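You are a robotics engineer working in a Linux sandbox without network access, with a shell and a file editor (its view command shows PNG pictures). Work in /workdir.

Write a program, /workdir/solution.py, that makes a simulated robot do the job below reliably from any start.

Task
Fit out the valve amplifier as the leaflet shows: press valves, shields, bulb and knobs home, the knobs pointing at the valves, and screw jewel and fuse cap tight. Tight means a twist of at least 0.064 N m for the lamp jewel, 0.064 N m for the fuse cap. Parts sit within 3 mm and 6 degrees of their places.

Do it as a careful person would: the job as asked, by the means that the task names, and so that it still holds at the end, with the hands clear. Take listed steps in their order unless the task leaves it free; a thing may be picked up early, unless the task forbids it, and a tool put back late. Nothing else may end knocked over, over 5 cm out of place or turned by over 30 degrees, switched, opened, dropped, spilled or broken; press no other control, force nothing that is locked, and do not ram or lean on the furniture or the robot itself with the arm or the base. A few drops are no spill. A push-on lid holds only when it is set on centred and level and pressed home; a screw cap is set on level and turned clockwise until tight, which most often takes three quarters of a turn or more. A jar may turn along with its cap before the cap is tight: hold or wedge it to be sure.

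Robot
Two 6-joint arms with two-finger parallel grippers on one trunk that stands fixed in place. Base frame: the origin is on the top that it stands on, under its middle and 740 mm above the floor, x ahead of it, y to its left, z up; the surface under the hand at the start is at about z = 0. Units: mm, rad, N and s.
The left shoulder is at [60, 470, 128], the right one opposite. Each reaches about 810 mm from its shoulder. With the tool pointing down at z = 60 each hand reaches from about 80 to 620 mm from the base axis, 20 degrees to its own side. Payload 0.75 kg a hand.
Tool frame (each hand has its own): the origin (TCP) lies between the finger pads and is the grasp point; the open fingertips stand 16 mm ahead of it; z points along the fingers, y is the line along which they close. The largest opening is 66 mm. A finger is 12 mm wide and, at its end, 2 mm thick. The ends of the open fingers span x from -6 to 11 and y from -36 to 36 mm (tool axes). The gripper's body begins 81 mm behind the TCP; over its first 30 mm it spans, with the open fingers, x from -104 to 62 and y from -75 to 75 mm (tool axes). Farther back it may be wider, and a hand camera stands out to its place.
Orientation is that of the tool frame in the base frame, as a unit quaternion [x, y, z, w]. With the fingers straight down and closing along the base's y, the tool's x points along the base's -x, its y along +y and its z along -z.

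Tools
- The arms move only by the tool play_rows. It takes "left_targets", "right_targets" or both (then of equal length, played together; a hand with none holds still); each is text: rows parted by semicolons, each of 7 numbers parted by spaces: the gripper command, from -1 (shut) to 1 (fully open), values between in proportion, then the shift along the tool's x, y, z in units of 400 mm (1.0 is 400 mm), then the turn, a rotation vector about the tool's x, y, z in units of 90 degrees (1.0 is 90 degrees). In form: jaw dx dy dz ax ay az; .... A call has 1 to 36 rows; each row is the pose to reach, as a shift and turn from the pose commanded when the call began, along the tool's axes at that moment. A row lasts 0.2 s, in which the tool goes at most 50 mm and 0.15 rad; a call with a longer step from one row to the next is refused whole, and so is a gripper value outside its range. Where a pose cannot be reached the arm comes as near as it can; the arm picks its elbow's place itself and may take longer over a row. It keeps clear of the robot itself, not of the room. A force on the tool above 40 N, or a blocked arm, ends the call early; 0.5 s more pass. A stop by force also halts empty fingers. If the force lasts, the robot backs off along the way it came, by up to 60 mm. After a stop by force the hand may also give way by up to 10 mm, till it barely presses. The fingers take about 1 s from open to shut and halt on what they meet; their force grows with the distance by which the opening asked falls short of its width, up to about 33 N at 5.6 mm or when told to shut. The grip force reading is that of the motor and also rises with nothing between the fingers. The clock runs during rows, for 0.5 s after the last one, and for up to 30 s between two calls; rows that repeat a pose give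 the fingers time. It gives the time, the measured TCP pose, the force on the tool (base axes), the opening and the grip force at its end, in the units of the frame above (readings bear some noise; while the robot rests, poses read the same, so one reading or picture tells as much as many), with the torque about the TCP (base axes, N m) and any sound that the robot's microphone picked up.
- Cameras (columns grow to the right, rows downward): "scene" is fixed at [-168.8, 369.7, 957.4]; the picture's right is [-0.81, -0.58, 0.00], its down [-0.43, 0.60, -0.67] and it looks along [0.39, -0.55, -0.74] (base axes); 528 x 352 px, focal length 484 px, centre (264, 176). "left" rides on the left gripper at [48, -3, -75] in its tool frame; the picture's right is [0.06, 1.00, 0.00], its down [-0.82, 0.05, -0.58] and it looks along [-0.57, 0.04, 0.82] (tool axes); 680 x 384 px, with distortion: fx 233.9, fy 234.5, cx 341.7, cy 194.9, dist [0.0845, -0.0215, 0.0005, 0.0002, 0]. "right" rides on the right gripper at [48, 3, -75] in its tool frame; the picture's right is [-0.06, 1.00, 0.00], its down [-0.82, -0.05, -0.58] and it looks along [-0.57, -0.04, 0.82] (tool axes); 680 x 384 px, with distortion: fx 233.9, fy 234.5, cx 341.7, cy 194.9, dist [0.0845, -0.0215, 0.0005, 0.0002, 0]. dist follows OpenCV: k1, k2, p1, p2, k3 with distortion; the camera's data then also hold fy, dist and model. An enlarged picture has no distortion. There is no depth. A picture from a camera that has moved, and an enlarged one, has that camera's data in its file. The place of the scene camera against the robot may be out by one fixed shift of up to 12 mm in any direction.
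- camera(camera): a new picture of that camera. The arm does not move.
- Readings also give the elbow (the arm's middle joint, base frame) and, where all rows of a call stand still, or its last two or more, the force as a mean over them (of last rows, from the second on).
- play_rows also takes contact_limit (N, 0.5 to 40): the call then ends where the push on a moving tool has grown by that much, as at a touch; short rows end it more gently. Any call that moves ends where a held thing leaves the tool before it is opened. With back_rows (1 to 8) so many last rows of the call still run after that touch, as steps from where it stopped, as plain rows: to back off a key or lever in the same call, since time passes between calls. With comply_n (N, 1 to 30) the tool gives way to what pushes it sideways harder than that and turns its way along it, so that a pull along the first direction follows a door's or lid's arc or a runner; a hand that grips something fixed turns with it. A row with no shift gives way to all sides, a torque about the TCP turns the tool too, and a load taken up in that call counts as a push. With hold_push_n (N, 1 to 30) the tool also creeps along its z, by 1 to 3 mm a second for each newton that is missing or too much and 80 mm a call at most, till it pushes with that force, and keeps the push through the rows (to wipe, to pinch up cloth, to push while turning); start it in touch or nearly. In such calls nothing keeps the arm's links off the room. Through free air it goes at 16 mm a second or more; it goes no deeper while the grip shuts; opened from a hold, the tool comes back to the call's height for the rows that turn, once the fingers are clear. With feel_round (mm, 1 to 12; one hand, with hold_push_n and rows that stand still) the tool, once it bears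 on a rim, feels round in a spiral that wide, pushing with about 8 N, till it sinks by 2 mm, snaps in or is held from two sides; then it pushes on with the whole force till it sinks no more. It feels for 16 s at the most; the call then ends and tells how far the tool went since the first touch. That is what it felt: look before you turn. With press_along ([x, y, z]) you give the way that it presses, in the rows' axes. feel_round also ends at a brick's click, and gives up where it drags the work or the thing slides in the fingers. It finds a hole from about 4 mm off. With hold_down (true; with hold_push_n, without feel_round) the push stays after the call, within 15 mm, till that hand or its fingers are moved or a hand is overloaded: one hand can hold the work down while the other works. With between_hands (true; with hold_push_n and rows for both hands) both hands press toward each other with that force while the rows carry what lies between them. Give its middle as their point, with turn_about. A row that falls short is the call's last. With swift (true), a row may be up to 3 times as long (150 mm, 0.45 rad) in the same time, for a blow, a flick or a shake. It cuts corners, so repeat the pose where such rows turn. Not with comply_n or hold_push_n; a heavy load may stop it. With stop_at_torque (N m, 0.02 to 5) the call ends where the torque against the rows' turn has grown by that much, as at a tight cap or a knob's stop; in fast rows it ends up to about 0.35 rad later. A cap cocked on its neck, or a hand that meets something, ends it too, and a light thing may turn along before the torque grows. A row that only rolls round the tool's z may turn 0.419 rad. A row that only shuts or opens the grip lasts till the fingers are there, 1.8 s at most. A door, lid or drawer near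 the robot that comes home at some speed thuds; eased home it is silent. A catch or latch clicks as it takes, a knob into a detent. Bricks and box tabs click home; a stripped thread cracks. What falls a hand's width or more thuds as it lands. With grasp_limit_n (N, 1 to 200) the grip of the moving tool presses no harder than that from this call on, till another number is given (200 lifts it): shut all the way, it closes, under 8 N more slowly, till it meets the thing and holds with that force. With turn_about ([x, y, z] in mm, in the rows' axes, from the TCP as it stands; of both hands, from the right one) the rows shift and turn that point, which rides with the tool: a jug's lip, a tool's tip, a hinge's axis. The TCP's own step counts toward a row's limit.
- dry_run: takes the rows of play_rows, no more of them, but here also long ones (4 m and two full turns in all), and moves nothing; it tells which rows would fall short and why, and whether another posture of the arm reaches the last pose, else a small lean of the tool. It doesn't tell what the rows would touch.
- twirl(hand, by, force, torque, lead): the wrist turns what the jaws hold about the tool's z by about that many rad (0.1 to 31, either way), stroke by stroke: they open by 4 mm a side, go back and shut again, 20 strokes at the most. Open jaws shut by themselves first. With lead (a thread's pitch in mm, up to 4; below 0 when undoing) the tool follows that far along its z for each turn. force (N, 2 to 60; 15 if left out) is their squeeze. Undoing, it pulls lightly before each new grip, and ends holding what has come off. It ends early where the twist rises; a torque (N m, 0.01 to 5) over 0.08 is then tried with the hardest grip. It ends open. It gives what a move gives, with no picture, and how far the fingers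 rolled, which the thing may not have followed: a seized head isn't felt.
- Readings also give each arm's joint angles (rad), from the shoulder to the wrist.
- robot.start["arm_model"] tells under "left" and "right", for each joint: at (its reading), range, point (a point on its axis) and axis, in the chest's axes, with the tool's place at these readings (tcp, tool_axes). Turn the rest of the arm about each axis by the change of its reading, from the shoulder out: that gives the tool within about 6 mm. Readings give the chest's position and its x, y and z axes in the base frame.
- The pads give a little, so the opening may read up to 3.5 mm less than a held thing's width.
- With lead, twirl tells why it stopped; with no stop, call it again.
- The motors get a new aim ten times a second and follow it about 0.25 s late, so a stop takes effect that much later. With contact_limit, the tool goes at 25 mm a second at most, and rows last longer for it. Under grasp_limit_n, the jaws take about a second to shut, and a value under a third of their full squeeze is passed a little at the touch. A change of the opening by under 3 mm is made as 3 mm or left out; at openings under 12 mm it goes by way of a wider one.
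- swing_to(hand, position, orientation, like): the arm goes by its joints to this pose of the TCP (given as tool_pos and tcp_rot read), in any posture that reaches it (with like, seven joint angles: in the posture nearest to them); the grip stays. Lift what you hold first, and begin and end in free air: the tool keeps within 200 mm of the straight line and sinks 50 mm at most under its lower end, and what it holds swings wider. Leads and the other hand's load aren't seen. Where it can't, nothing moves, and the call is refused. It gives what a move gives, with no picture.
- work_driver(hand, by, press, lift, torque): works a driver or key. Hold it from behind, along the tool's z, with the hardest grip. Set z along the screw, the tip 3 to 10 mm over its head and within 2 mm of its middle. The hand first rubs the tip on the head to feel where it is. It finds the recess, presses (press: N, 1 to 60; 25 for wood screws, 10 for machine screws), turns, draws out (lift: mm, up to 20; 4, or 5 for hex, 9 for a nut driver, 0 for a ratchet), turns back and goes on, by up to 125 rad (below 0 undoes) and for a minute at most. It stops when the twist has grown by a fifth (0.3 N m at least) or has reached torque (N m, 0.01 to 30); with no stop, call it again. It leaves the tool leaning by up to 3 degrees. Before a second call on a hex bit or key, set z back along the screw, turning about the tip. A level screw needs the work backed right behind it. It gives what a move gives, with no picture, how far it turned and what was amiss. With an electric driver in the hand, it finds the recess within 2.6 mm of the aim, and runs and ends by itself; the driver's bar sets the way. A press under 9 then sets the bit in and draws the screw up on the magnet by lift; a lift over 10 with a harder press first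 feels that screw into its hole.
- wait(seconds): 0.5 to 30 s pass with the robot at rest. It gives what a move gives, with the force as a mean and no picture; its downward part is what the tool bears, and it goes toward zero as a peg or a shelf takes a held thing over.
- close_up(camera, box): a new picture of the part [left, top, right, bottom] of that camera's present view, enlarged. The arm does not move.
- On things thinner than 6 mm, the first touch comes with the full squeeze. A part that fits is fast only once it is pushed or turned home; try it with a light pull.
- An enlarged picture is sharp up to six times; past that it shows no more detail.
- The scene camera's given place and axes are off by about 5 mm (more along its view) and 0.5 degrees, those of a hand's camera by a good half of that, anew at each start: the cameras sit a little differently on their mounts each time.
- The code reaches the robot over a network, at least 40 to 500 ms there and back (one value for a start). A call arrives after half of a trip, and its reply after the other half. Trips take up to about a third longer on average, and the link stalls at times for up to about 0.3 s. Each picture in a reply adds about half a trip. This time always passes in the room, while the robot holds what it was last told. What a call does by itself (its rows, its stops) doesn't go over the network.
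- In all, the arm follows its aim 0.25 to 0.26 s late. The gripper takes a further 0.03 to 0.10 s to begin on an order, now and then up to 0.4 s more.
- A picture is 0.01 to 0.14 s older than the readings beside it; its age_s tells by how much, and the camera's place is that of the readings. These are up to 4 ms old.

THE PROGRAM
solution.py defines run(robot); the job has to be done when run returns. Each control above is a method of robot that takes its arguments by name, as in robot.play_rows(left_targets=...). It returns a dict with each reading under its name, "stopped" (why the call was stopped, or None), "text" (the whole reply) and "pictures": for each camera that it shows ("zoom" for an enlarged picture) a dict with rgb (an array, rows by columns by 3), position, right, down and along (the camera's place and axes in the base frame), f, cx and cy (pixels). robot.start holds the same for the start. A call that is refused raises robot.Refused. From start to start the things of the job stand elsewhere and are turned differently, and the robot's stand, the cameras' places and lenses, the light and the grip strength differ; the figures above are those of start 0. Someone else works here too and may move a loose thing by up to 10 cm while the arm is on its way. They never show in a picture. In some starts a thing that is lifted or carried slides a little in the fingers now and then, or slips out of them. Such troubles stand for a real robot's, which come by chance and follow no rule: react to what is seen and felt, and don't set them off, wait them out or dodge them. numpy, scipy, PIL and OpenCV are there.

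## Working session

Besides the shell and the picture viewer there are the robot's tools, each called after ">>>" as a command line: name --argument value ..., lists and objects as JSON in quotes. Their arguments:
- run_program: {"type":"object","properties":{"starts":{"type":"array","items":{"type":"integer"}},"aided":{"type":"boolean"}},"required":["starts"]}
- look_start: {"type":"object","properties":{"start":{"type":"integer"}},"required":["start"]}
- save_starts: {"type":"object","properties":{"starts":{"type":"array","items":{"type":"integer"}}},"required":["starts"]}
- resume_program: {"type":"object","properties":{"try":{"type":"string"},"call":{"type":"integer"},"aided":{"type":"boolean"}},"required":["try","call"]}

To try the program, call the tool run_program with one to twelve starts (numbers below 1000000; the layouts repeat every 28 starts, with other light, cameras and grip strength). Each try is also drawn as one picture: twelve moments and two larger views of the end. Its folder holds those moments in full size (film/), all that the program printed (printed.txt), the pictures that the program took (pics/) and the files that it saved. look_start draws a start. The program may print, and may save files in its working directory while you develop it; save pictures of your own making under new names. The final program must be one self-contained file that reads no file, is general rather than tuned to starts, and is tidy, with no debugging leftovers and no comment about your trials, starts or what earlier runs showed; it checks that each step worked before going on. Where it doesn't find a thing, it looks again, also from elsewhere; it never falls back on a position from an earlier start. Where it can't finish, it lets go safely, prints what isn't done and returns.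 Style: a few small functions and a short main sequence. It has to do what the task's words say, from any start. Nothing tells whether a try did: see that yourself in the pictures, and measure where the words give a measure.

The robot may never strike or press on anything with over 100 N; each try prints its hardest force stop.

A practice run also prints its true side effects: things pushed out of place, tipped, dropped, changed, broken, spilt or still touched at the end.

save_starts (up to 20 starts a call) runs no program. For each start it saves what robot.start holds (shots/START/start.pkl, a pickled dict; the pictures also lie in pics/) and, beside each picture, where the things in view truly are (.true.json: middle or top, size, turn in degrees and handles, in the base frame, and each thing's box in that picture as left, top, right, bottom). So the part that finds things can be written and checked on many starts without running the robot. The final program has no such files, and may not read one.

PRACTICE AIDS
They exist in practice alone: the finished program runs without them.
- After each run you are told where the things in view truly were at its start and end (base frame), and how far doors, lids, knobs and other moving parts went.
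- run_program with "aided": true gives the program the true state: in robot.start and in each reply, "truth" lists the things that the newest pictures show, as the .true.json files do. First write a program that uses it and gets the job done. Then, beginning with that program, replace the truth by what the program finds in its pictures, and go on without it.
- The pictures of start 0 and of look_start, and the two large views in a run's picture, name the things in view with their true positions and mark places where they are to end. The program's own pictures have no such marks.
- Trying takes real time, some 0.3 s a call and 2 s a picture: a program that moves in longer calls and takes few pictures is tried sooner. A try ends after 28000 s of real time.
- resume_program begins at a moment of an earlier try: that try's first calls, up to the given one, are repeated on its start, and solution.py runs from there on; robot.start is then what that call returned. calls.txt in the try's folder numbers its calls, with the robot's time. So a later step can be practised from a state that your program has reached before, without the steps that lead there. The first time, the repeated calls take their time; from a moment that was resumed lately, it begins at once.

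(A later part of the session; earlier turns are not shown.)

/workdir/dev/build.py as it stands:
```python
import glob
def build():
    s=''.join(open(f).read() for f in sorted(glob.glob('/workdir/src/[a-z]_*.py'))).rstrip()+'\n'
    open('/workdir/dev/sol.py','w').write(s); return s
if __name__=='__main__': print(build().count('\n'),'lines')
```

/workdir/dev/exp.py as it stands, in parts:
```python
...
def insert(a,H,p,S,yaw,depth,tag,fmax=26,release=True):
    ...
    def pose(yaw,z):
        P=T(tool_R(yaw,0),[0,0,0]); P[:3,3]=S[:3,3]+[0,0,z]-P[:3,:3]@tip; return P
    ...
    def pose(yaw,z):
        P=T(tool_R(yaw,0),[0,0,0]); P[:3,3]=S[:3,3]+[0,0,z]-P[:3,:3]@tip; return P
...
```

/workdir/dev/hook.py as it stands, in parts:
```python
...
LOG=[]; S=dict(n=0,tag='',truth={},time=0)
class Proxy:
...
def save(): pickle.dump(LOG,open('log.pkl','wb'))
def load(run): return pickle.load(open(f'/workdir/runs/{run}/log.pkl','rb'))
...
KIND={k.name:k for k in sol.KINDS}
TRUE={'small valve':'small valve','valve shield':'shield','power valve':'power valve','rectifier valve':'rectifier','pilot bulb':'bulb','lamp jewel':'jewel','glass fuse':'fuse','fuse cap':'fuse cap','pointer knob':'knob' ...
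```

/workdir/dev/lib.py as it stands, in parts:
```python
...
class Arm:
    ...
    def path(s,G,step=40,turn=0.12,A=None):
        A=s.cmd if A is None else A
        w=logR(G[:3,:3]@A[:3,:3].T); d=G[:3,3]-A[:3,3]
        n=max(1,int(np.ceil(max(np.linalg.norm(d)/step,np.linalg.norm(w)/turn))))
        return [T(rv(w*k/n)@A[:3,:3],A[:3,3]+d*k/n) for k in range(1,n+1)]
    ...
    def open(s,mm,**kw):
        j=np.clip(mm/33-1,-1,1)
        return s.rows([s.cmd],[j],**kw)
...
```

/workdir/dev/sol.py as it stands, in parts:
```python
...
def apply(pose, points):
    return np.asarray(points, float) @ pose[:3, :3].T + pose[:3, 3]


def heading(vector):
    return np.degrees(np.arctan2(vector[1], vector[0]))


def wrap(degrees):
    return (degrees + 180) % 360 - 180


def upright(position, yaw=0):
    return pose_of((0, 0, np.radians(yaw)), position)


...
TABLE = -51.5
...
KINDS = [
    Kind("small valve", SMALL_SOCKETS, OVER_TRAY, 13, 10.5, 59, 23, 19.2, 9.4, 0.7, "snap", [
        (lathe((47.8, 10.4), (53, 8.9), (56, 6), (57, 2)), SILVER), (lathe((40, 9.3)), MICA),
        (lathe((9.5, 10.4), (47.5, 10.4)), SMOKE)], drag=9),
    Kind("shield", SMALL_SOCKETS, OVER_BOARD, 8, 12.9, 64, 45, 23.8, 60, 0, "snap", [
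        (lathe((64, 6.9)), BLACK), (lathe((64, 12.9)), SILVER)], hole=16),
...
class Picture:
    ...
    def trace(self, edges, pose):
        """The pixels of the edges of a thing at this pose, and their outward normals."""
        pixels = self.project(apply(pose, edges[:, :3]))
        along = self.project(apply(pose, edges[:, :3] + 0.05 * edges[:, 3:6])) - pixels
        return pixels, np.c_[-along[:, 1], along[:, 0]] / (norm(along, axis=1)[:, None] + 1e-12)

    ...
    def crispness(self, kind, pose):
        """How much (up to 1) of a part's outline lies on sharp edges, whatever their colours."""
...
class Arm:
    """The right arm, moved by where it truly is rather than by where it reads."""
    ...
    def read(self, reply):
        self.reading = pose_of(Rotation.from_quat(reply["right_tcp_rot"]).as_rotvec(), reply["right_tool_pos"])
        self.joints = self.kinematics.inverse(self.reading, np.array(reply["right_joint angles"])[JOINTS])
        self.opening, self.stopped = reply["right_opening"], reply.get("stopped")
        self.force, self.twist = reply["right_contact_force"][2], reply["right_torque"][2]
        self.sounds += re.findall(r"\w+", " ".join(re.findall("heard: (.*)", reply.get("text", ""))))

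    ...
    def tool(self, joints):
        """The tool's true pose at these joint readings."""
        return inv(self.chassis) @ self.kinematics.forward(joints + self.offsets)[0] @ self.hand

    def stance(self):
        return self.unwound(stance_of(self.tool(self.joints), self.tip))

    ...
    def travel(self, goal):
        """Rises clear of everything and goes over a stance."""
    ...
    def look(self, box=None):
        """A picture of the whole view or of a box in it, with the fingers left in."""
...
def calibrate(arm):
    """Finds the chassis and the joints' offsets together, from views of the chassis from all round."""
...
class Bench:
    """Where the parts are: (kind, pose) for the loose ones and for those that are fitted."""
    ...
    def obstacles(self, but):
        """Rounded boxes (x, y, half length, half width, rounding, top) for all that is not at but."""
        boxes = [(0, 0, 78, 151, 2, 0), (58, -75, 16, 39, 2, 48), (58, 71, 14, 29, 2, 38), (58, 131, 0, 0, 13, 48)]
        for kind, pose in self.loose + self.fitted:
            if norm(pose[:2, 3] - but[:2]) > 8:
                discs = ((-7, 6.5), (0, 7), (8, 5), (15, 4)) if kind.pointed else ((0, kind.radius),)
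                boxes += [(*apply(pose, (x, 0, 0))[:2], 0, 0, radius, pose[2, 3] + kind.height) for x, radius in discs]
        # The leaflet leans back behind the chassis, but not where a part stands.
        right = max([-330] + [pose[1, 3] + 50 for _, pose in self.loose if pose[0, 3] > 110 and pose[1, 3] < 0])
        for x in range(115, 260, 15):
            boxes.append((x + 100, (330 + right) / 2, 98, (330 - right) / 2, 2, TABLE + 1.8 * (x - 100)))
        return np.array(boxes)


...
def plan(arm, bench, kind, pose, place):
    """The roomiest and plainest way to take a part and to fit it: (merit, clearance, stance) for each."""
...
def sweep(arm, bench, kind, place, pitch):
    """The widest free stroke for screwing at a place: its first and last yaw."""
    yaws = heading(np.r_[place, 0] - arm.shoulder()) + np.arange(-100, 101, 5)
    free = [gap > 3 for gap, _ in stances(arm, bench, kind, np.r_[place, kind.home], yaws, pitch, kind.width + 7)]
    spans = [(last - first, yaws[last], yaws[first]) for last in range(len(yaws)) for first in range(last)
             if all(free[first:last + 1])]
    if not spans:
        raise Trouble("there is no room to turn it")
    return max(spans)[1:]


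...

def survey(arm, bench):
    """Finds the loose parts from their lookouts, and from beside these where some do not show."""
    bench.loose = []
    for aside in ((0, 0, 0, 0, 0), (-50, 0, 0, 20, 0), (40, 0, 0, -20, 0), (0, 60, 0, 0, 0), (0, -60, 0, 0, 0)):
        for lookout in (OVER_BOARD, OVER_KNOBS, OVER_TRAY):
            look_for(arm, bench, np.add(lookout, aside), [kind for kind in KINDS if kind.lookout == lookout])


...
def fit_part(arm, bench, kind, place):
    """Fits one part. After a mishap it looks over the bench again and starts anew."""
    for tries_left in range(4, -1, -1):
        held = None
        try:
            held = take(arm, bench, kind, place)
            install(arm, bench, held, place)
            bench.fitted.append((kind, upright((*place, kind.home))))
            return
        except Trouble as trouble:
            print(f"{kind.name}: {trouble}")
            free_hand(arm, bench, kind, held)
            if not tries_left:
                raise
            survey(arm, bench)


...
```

View /workdir/view/a.png

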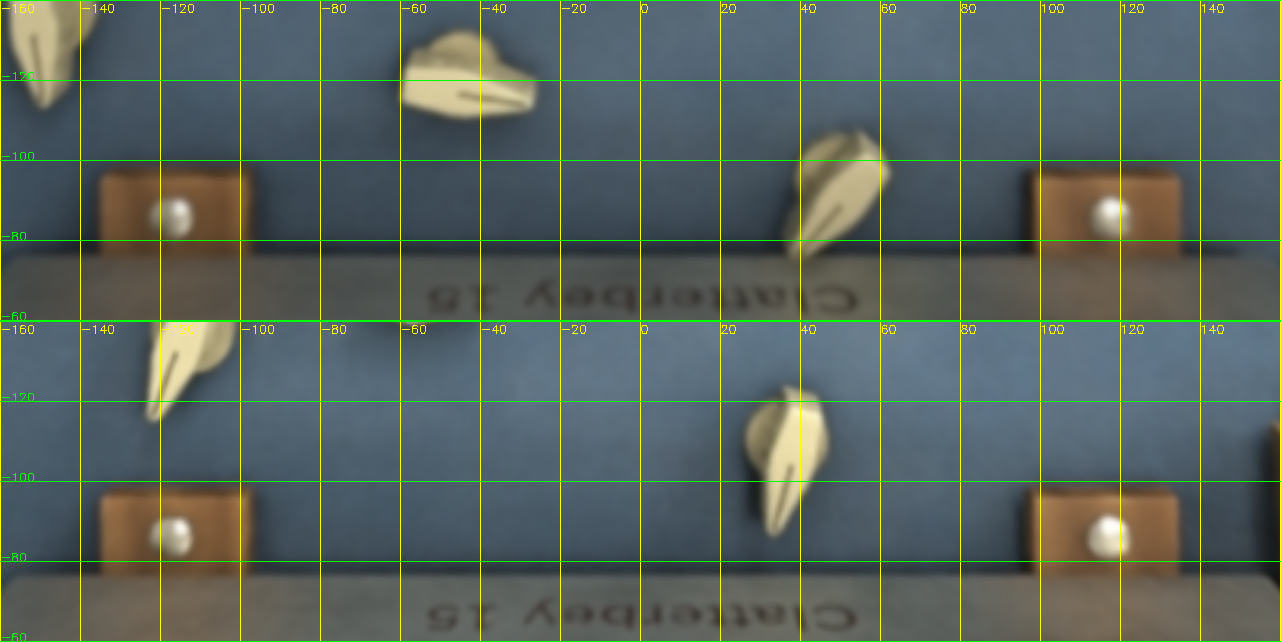

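```bash
cd /workdir && python - <<'E'
def sub(f,*pairs):
    s=open(f).read()
    for a,b in pairs:
        assert s.count(a)==1,(f,a,s.count(a)); s=s.replace(a,b)
    open(f,'w').write(s)
sub('src/f_plan.py',('''(58, 131, 0, 0, 13, 48)]
''','''(58, 131, 0, 0, 13, 48),
                 (-86, 117, 9, 16, 2, TABLE + 4), (-86, -117, 9, 16, 2, TABLE + 4)]
'''))
sub('src/g_take.py',('''def survey(arm, bench):''','''def survey(arm, bench, first=0):'''),
('''    for aside in ((0, 0, 0, 0, 0), (-50, 0, 0, 20, 0), (40, 0, 0, -20, 0), (0, 60, 0, 0, 0), (0, -60, 0, 0, 0)):
''','''    asides = [(0, 0, 0, 0, 0), (-50, 0, 0, 20, 0), (40, 0, 0, -20, 0), (0, 60, 0, 0, 0), (0, -60, 0, 0, 0)]
    for aside in asides[first:] + asides[:first]:
'''))
sub('src/h_fit.py',('for tries_left in range(4, -1, -1):','for attempt in range(5):'),('if not tries_left:','if attempt == 4:'),('''            survey(arm, bench)

''','''            survey(arm, bench, attempt)

'''))
E
python dev/build.py
cat > dev/tracing.py <<'E'
"""dev only: traces the steps into trace.txt"""
from hook import *
import hook
from numpy.linalg import inv,norm
OUT=open('trace.txt','w',buffering=1); W=sol.upright((378,-210,51.5))
def say(*a): print(*a,file=OUT)
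hook.print=say; print=__builtins__["print"]
sol.print=lambda *a:(say('TROUBLE',*a),print(S.get('i'),*a,end='; '))
def wrapf(owner,name,after=None,before=None):
    f=getattr(owner,name)
    def g(*a,**k):
        if before: before(*a,**k)
        r=f(*a,**k)
        if after: after(r,*a,**k)
        return r
    setattr(owner,name,g)
def tag(t):
    def f(*a,**k): S['tag']=t
    return f
def refined(r,picture,kind,pose,*a,**k):
    if S['tag']=='lookout': return
    picture.rec['marks'].append((kind.name,r[1],'%.2f'%r[0]))
    say(f"  pic{len(LOG)-1} {S['tag']} like {r[0]:.2f} crisp {picture.crispness(kind,r[1]):.2f} at",r[1][:3,3].round(1),'head %.0f tilt %.1f'%(sol.heading(r[1][:3,0]),np.degrees(np.arccos(min(1,r[1][2,2])))))
wrapf(sol,'refine',refined)
for n,t in (('survey','lookout'),('take','take'),('line_up','hover'),('lead_in','lead'),('press','press'),('screw','screw'),('let_go','letgo'),('press_top','top'),('put_down','down'),('inspect','inspect')):
    if hasattr(sol,n): wrapf(sol,n,before=tag(t))
wrapf(sol,'survey',lambda r,arm,bench,*a:say('  survey',[(k.name[:2],*p[:2,3].round().astype(int).tolist()) for k,p in bench.loose]))
wrapf(sol,'lead_in',lambda r,*a:say('  led in' if r is not None else '  MISS'))
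wrapf(sol,'press_top',before=lambda *a:say('  TOP'))
wrapf(sol,'sweep',lambda r,*a:say('  sweep',np.round(r)))
wrapf(sol,'take',lambda r,arm,*a:say('  took, opening',arm.opening,'held',r.pose[:3,3].round(1),'grasp',r.grasp.round(),'yaw',round(r.yaw),'head %.0f'%sol.heading(r.source[:3,0])))
def lined(r,arm,held,place):
    rec=LOG[-1]; k=held.kind; tool=rec['camera']@inv(rec['mount']); P=tool@held.pose; c=sol.apply(P,(3.5*k.pointed,0,k.height/2)); txt=''
    t=min([t for t in rec['truth'] or [] if TRUE.get(t['name'])==k.name],key=lambda t:norm(sol.apply(inv(W),t['centre'])-c),default=None)
    if t: txt='TRUE %.1f,%.1f,%.1f/%d'%(*(sol.upright((0,0,0),r[3])[:3,:3].T@(sol.apply(inv(W),t['centre'])-c)),t['tilt'])
    say('  seat',(r-np.r_[place,k.home,0,0]).round(1),'tip',arm.tip.round(1),'opening',arm.opening,txt)
wrapf(sol,'line_up',lined)
def moved(r,arm,goal,*a,**k):
    if S['tag']:
        e=arm.stance()-goal
        say(f"    {S['n']} {S['tag']} z {arm.stance()[2]:.1f} yaw {arm.stance()[3]:.0f} err {e[0]:.1f} {e[1]:.1f} {e[2]:.1f} {e[3]:.1f} {e[4]:.1f} push {k.get('push',0):.0f} F",np.round(arm.robot.last['right_contact_force']).astype(int),f"T {arm.twist:.2f} o {arm.opening}")
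wrapf(sol.Arm,'move',moved)
def checkpoint(arm,bench,i):
    d={k:v for k,v in arm.__dict__.items() if k!='robot'}; S['i']=i
    b={k:[(x.name,p) for x,p in v] for k,v in bench.__dict__.items()}
    pickle.dump((d,b,S['n']),open(f'ck{i}.pkl','wb')); say(f"== {i} call {S['n']} t {S['time']:.0f}")
def restore(robot,path):
    d,b,n=pickle.load(open(path,'rb')); arm=sol.Arm.__new__(sol.Arm); arm.__dict__.update(d); arm.robot=robot; S['n']=n
    bench=sol.Bench(); bench.__dict__.update({k:[(KIND[x],p) for x,p in v] for k,v in b.items()})
    if 'right_tool_pos' in robot.start: arm.read(robot.start)
    return arm,bench

_la=sol.Arm.look_at
def look_at(arm,kind,pose,margin):
    p=_la(arm,kind,pose,margin); p.rec['expected']=(kind.name,pose); return p
sol.Arm.look_at=look_at
E
cat > solution.py <<'E'
import sys; sys.path.insert(0,'/workdir/dev')

import tracing as tr
from hook import Proxy,S,save,sol
RESUME=None
def run(robot):
    robot=Proxy(robot); first=0; fails=0
    try:
        if RESUME: arm,bench=tr.restore(robot,'/workdir/runs/%s/ck%d.pkl'%RESUME); first=RESUME[1]
        else:
            arm,bench=sol.Arm(robot),sol.Bench(); sol.calibrate(arm); sol.survey(arm,bench)
        for i,(kind,place) in list(enumerate([(k,p) for k in sol.KINDS for p in k.places]))[first:]:
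            tr.checkpoint(arm,bench,i); tr.say(kind.name,place)
            try: sol.fit_part(arm,bench,kind,place)
            except sol.Trouble as e:
                print(i,'FAILED'); tr.say('FAILED',e); bench.fitted.append((kind,sol.upright((*place,kind.home)))); fails+=1
                if fails>1: break
        arm.travel((-120,0,170,0,20)); S['tag']='end'; arm.look()
    finally: save()
E
cat > dev/summ.py <<'E'
import sys,re,glob
for d in sorted(sum([glob.glob('/workdir/runs/'+a+'*') for a in sys.argv[1:]],[])):
    T=open(d+'/trace.txt').read(); out=[]
    for blk in re.split(r'^== ',T,flags=re.M)[1:]:
        i=blk.split()[0]; o=''
        for m in re.findall(r'TRUE (\S+),(\S+),(\S+)/(\d+)',blk):
            x,y,z,t=map(float,m)
            if abs(x)>1.7 or abs(y)>1.5 or abs(z)>2.2 or t>2: o+=' e%s,%s,%s/%s'%m
        P=re.findall(r'press z (\S+).*push (\d+) F \[\s*\S+\s+\S+\s+(\S+)\]',blk); sc=re.findall(r'screw z.*push 2.*T (\S+)',blk)
        if 'MISS' in blk: o+=' miss%d'%blk.count('MISS')
        if 'TOP' in blk: o+=' top%d'%blk.count('TOP')
        if P and max(int(p[2]) for p in P)>29: o+=f" F{max(int(p[2]) for p in P)}"
        if sc: o+=f" s{len(sc)} T{sc[-1]}"
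        st=[s for s in re.findall(r'STOP \d+ (.*)',blk)]
        if st: o+=' STOP%d'%len(st)
        o+=''.join(' ['+h[:32]+']' for h in re.findall(r'TROUBLE [^:]*: it (.*)',blk))
        if 'FAILED' in blk: o+=' FAILED'
        o+=''.join(' '+h for h in re.findall(r'heard: (.*)',blk) if h!='snap')
        if o: out.append(i+':'+o)
    print(d.split('/')[-1],'t',re.findall(r'^== \d+ call \d+ t (\d+)',T,flags=re.M)[-1:],' | '.join(out))
E
cat > dev/t_plan.py <<'E'
from hook import *
from sol import *
B=pickle.load(open('/workdir/dev/bench.pkl','rb'))
for s,(ch,parts) in B.items():
    class R: start=pickle.load(open(f'/workdir/shots/{s}/start.pkl','rb'))
    arm=Arm(R); arm.chassis=ch; b=Bench(); b.loose=[(KIND[n],p) for n,p in parts]; out=f'{s}:'; t=time.time()
    for k in KINDS:
        for pl in k.places:
            ws=[(plan(arm,b,*part,pl),part) for part in b.loose if part[0] is k]; (a,c),part=max(ws,key=lambda w:w[0][0][0]+w[0][1][0])
            out+=' %s%d(%.0f,%.0f)'%(k.name[0],a[2][4],a[1],c[1])+('a%.0f'%(wrap(2*(a[2][3]-heading(part[1][:3,0])))/2) if k.pointed else '')
            b.loose=[o for o in b.loose if o is not part]; b.fitted.append((k,upright((*pl,k.home))))
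            if k.fixing=='screw': out+=str(np.round(sweep(arm,b,k,pl,a[2][4])))
    print(out,round(time.time()-t),flush=True)
E
timeout 500 python dev/t_plan.py
```

```text
1021 lines
0: s0(7,13) s0(7,8) s10(7,10) s0(39,13) s0(38,8) s0(21,8) p0(22,9) p10(18,9) r20(20,8) b10(33,7) j20(47,9)[ 78. -67.] f0(20,6) f20(8,13)[ 66. -49.] k0(8,10)a0 k0(40,10)a0 k0(49,10)a0 k0(53,8)a0 k30(7,8)a40 20
1: s0(7,13) s0(7,8) s10(2,10) s0(33,13) s0(38,8) s0(34,8) p0(16,9) p10(9,9) r30(26,11) b10(30,7) j20(14,9)[ 78. -67.] f0(7,6) f30(10,14)[ 86. -69.] k0(11,10)a0 k0(51,10)a0 k0(62,10)a0 k0(8,8)a-10 k10(6,9)a0 19
12: s0(8,13) s0(8,8) s10(8,10) s0(33,13) s0(36,8) s0(32,8) p10(26,13) p20(23,10) r30(36,11) b10(33,7) j20(31,9)[ 77. -68.] f0(11,6) f20(10,13)[ 65. -50.] k0(41,10)a0 k0(46,10)a0 k0(40,10)a0 k40(9,8)a-40 k30(4,8)a40 20
13: s0(9,13) s0(9,8) s10(10,10) s0(38,13) s0(35,8) s0(34,8) p10(17,13) p20(22,10) r30(32,11) b10(8,7) j20(28,9)[ 77. -68.] f0(29,6) f20(21,12)[ 65. -50.] k0(28,10)a0 k0(40,10)a0 k0(58,10)a0 k0(16,8)a0 k40(6,8)a-20 20
14: s0(9,13) s0(9,8) s10(9,10) s0(34,13) s0(27,8) s0(39,8) p0(21,9) p10(19,9) r30(37,11) b10(31,7) j20(49,9)[ 78. -67.] f0(8,6) f20(9,13)[ 66. -49.] k0(39,10)a-0 k0(49,10)a0 k0(9,10)a10 k10(19,9)a-0 k30(3,8)a40 20
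17: s0(9,13) s10(13,10) s20(11,12) s0(16,13) s0(38,8) s0(34,8) p10(11,13) p20(10,10) r40(25,10) b10(41,7) j20(37,9)[ 78. -67.] f10(19,13) f20(7,13)[ 66. -49.] k0(39,10)a-0 k0(41,10)a0 k0(8,10)a0 k10(15,9)a-0 k10(20,9)a0 19
2: s0(9,13) s0(9,8) s0(8,8) s0(33,13) s0(35,8) s0(29,8) p0(24,9) p10(18,9) r20(36,8) b10(25,7) j20(23,9)[ 78. -67.] f0(17,6) f20(8,13)[ 66. -49.] k0(25,10)a-0 k0(51,10)a0 k0(25,10)a0 k20(12,9)a0 k20(10,9)a0 20
3: s0(7,13) s0(7,8) s20(12,12) s0(38,13) s0(36,8) s0(32,8) p10(26,13) p20(29,10) r30(16,11) b10(29,7) j20(32,9)[ 77. -68.] f10(9,13) f20(8,13)[ 65. -50.] k0(17,10)a-0 k0(36,10)a0 k0(32,10)a0 k30(6,8)a-10 k30(5,8)a-40 19
5: s0(9,13) s0(9,8) s10(10,10) s0(33,13) s0(36,8) s0(36,8) p0(21,9) p10(19,9) r20(6,8) b10(24,7) j20(38,9)[ 78. -67.] f0(38,6) f20(68,13)[ 66. -49.] k0(34,10)a0 k0(22,10)a0 k10(9,9)a0 k0(10,8)a10 k0(38,8)a0 19
7: s0(8,13) s0(8,8) s10(7,10) s0(38,13) s0(23,8) s0(34,8) p0(8,9) p10(7,9) r30(32,11) b10(12,7) j20(7,9)[ 78. -67.] f0(8,6) f30(8,14)[ 86. -69.] k0(50,10)a-0 k0(35,10)a0 k10(23,9)a0 k0(6,8)a10 k20(6,9)a40 20
9: s0(8,13) s0(8,8) s0(8,8) s0(34,13) s0(29,8) s0(35,8) p0(7,9) p10(18,9) r20(20,8) b10(13,7) j20(25,9)[ 78. -67.] f0(13,6) f20(14,13)[ 66. -49.] k0(57,10)a0 k0(17,10)a-0 k0(40,10)a0 k0(55,8)a0 k10(10,9)a0 19
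```

```bash
cd /workdir && sed -i 's/np.r_\[place, kind.home\], yaws, pitch, kind.width + 7)/np.r_[place, kind.home - 3], yaws, pitch, kind.width + 7)/' src/f_plan.py && python dev/build.py && grep -n "kind.home - 3" dev/sol.py
```

```text
1021 lines
746:    free = [gap > 3 for gap, _ in stances(arm, bench, kind, np.r_[place, kind.home - 3], yaws, pitch, kind.width + 7)]
```

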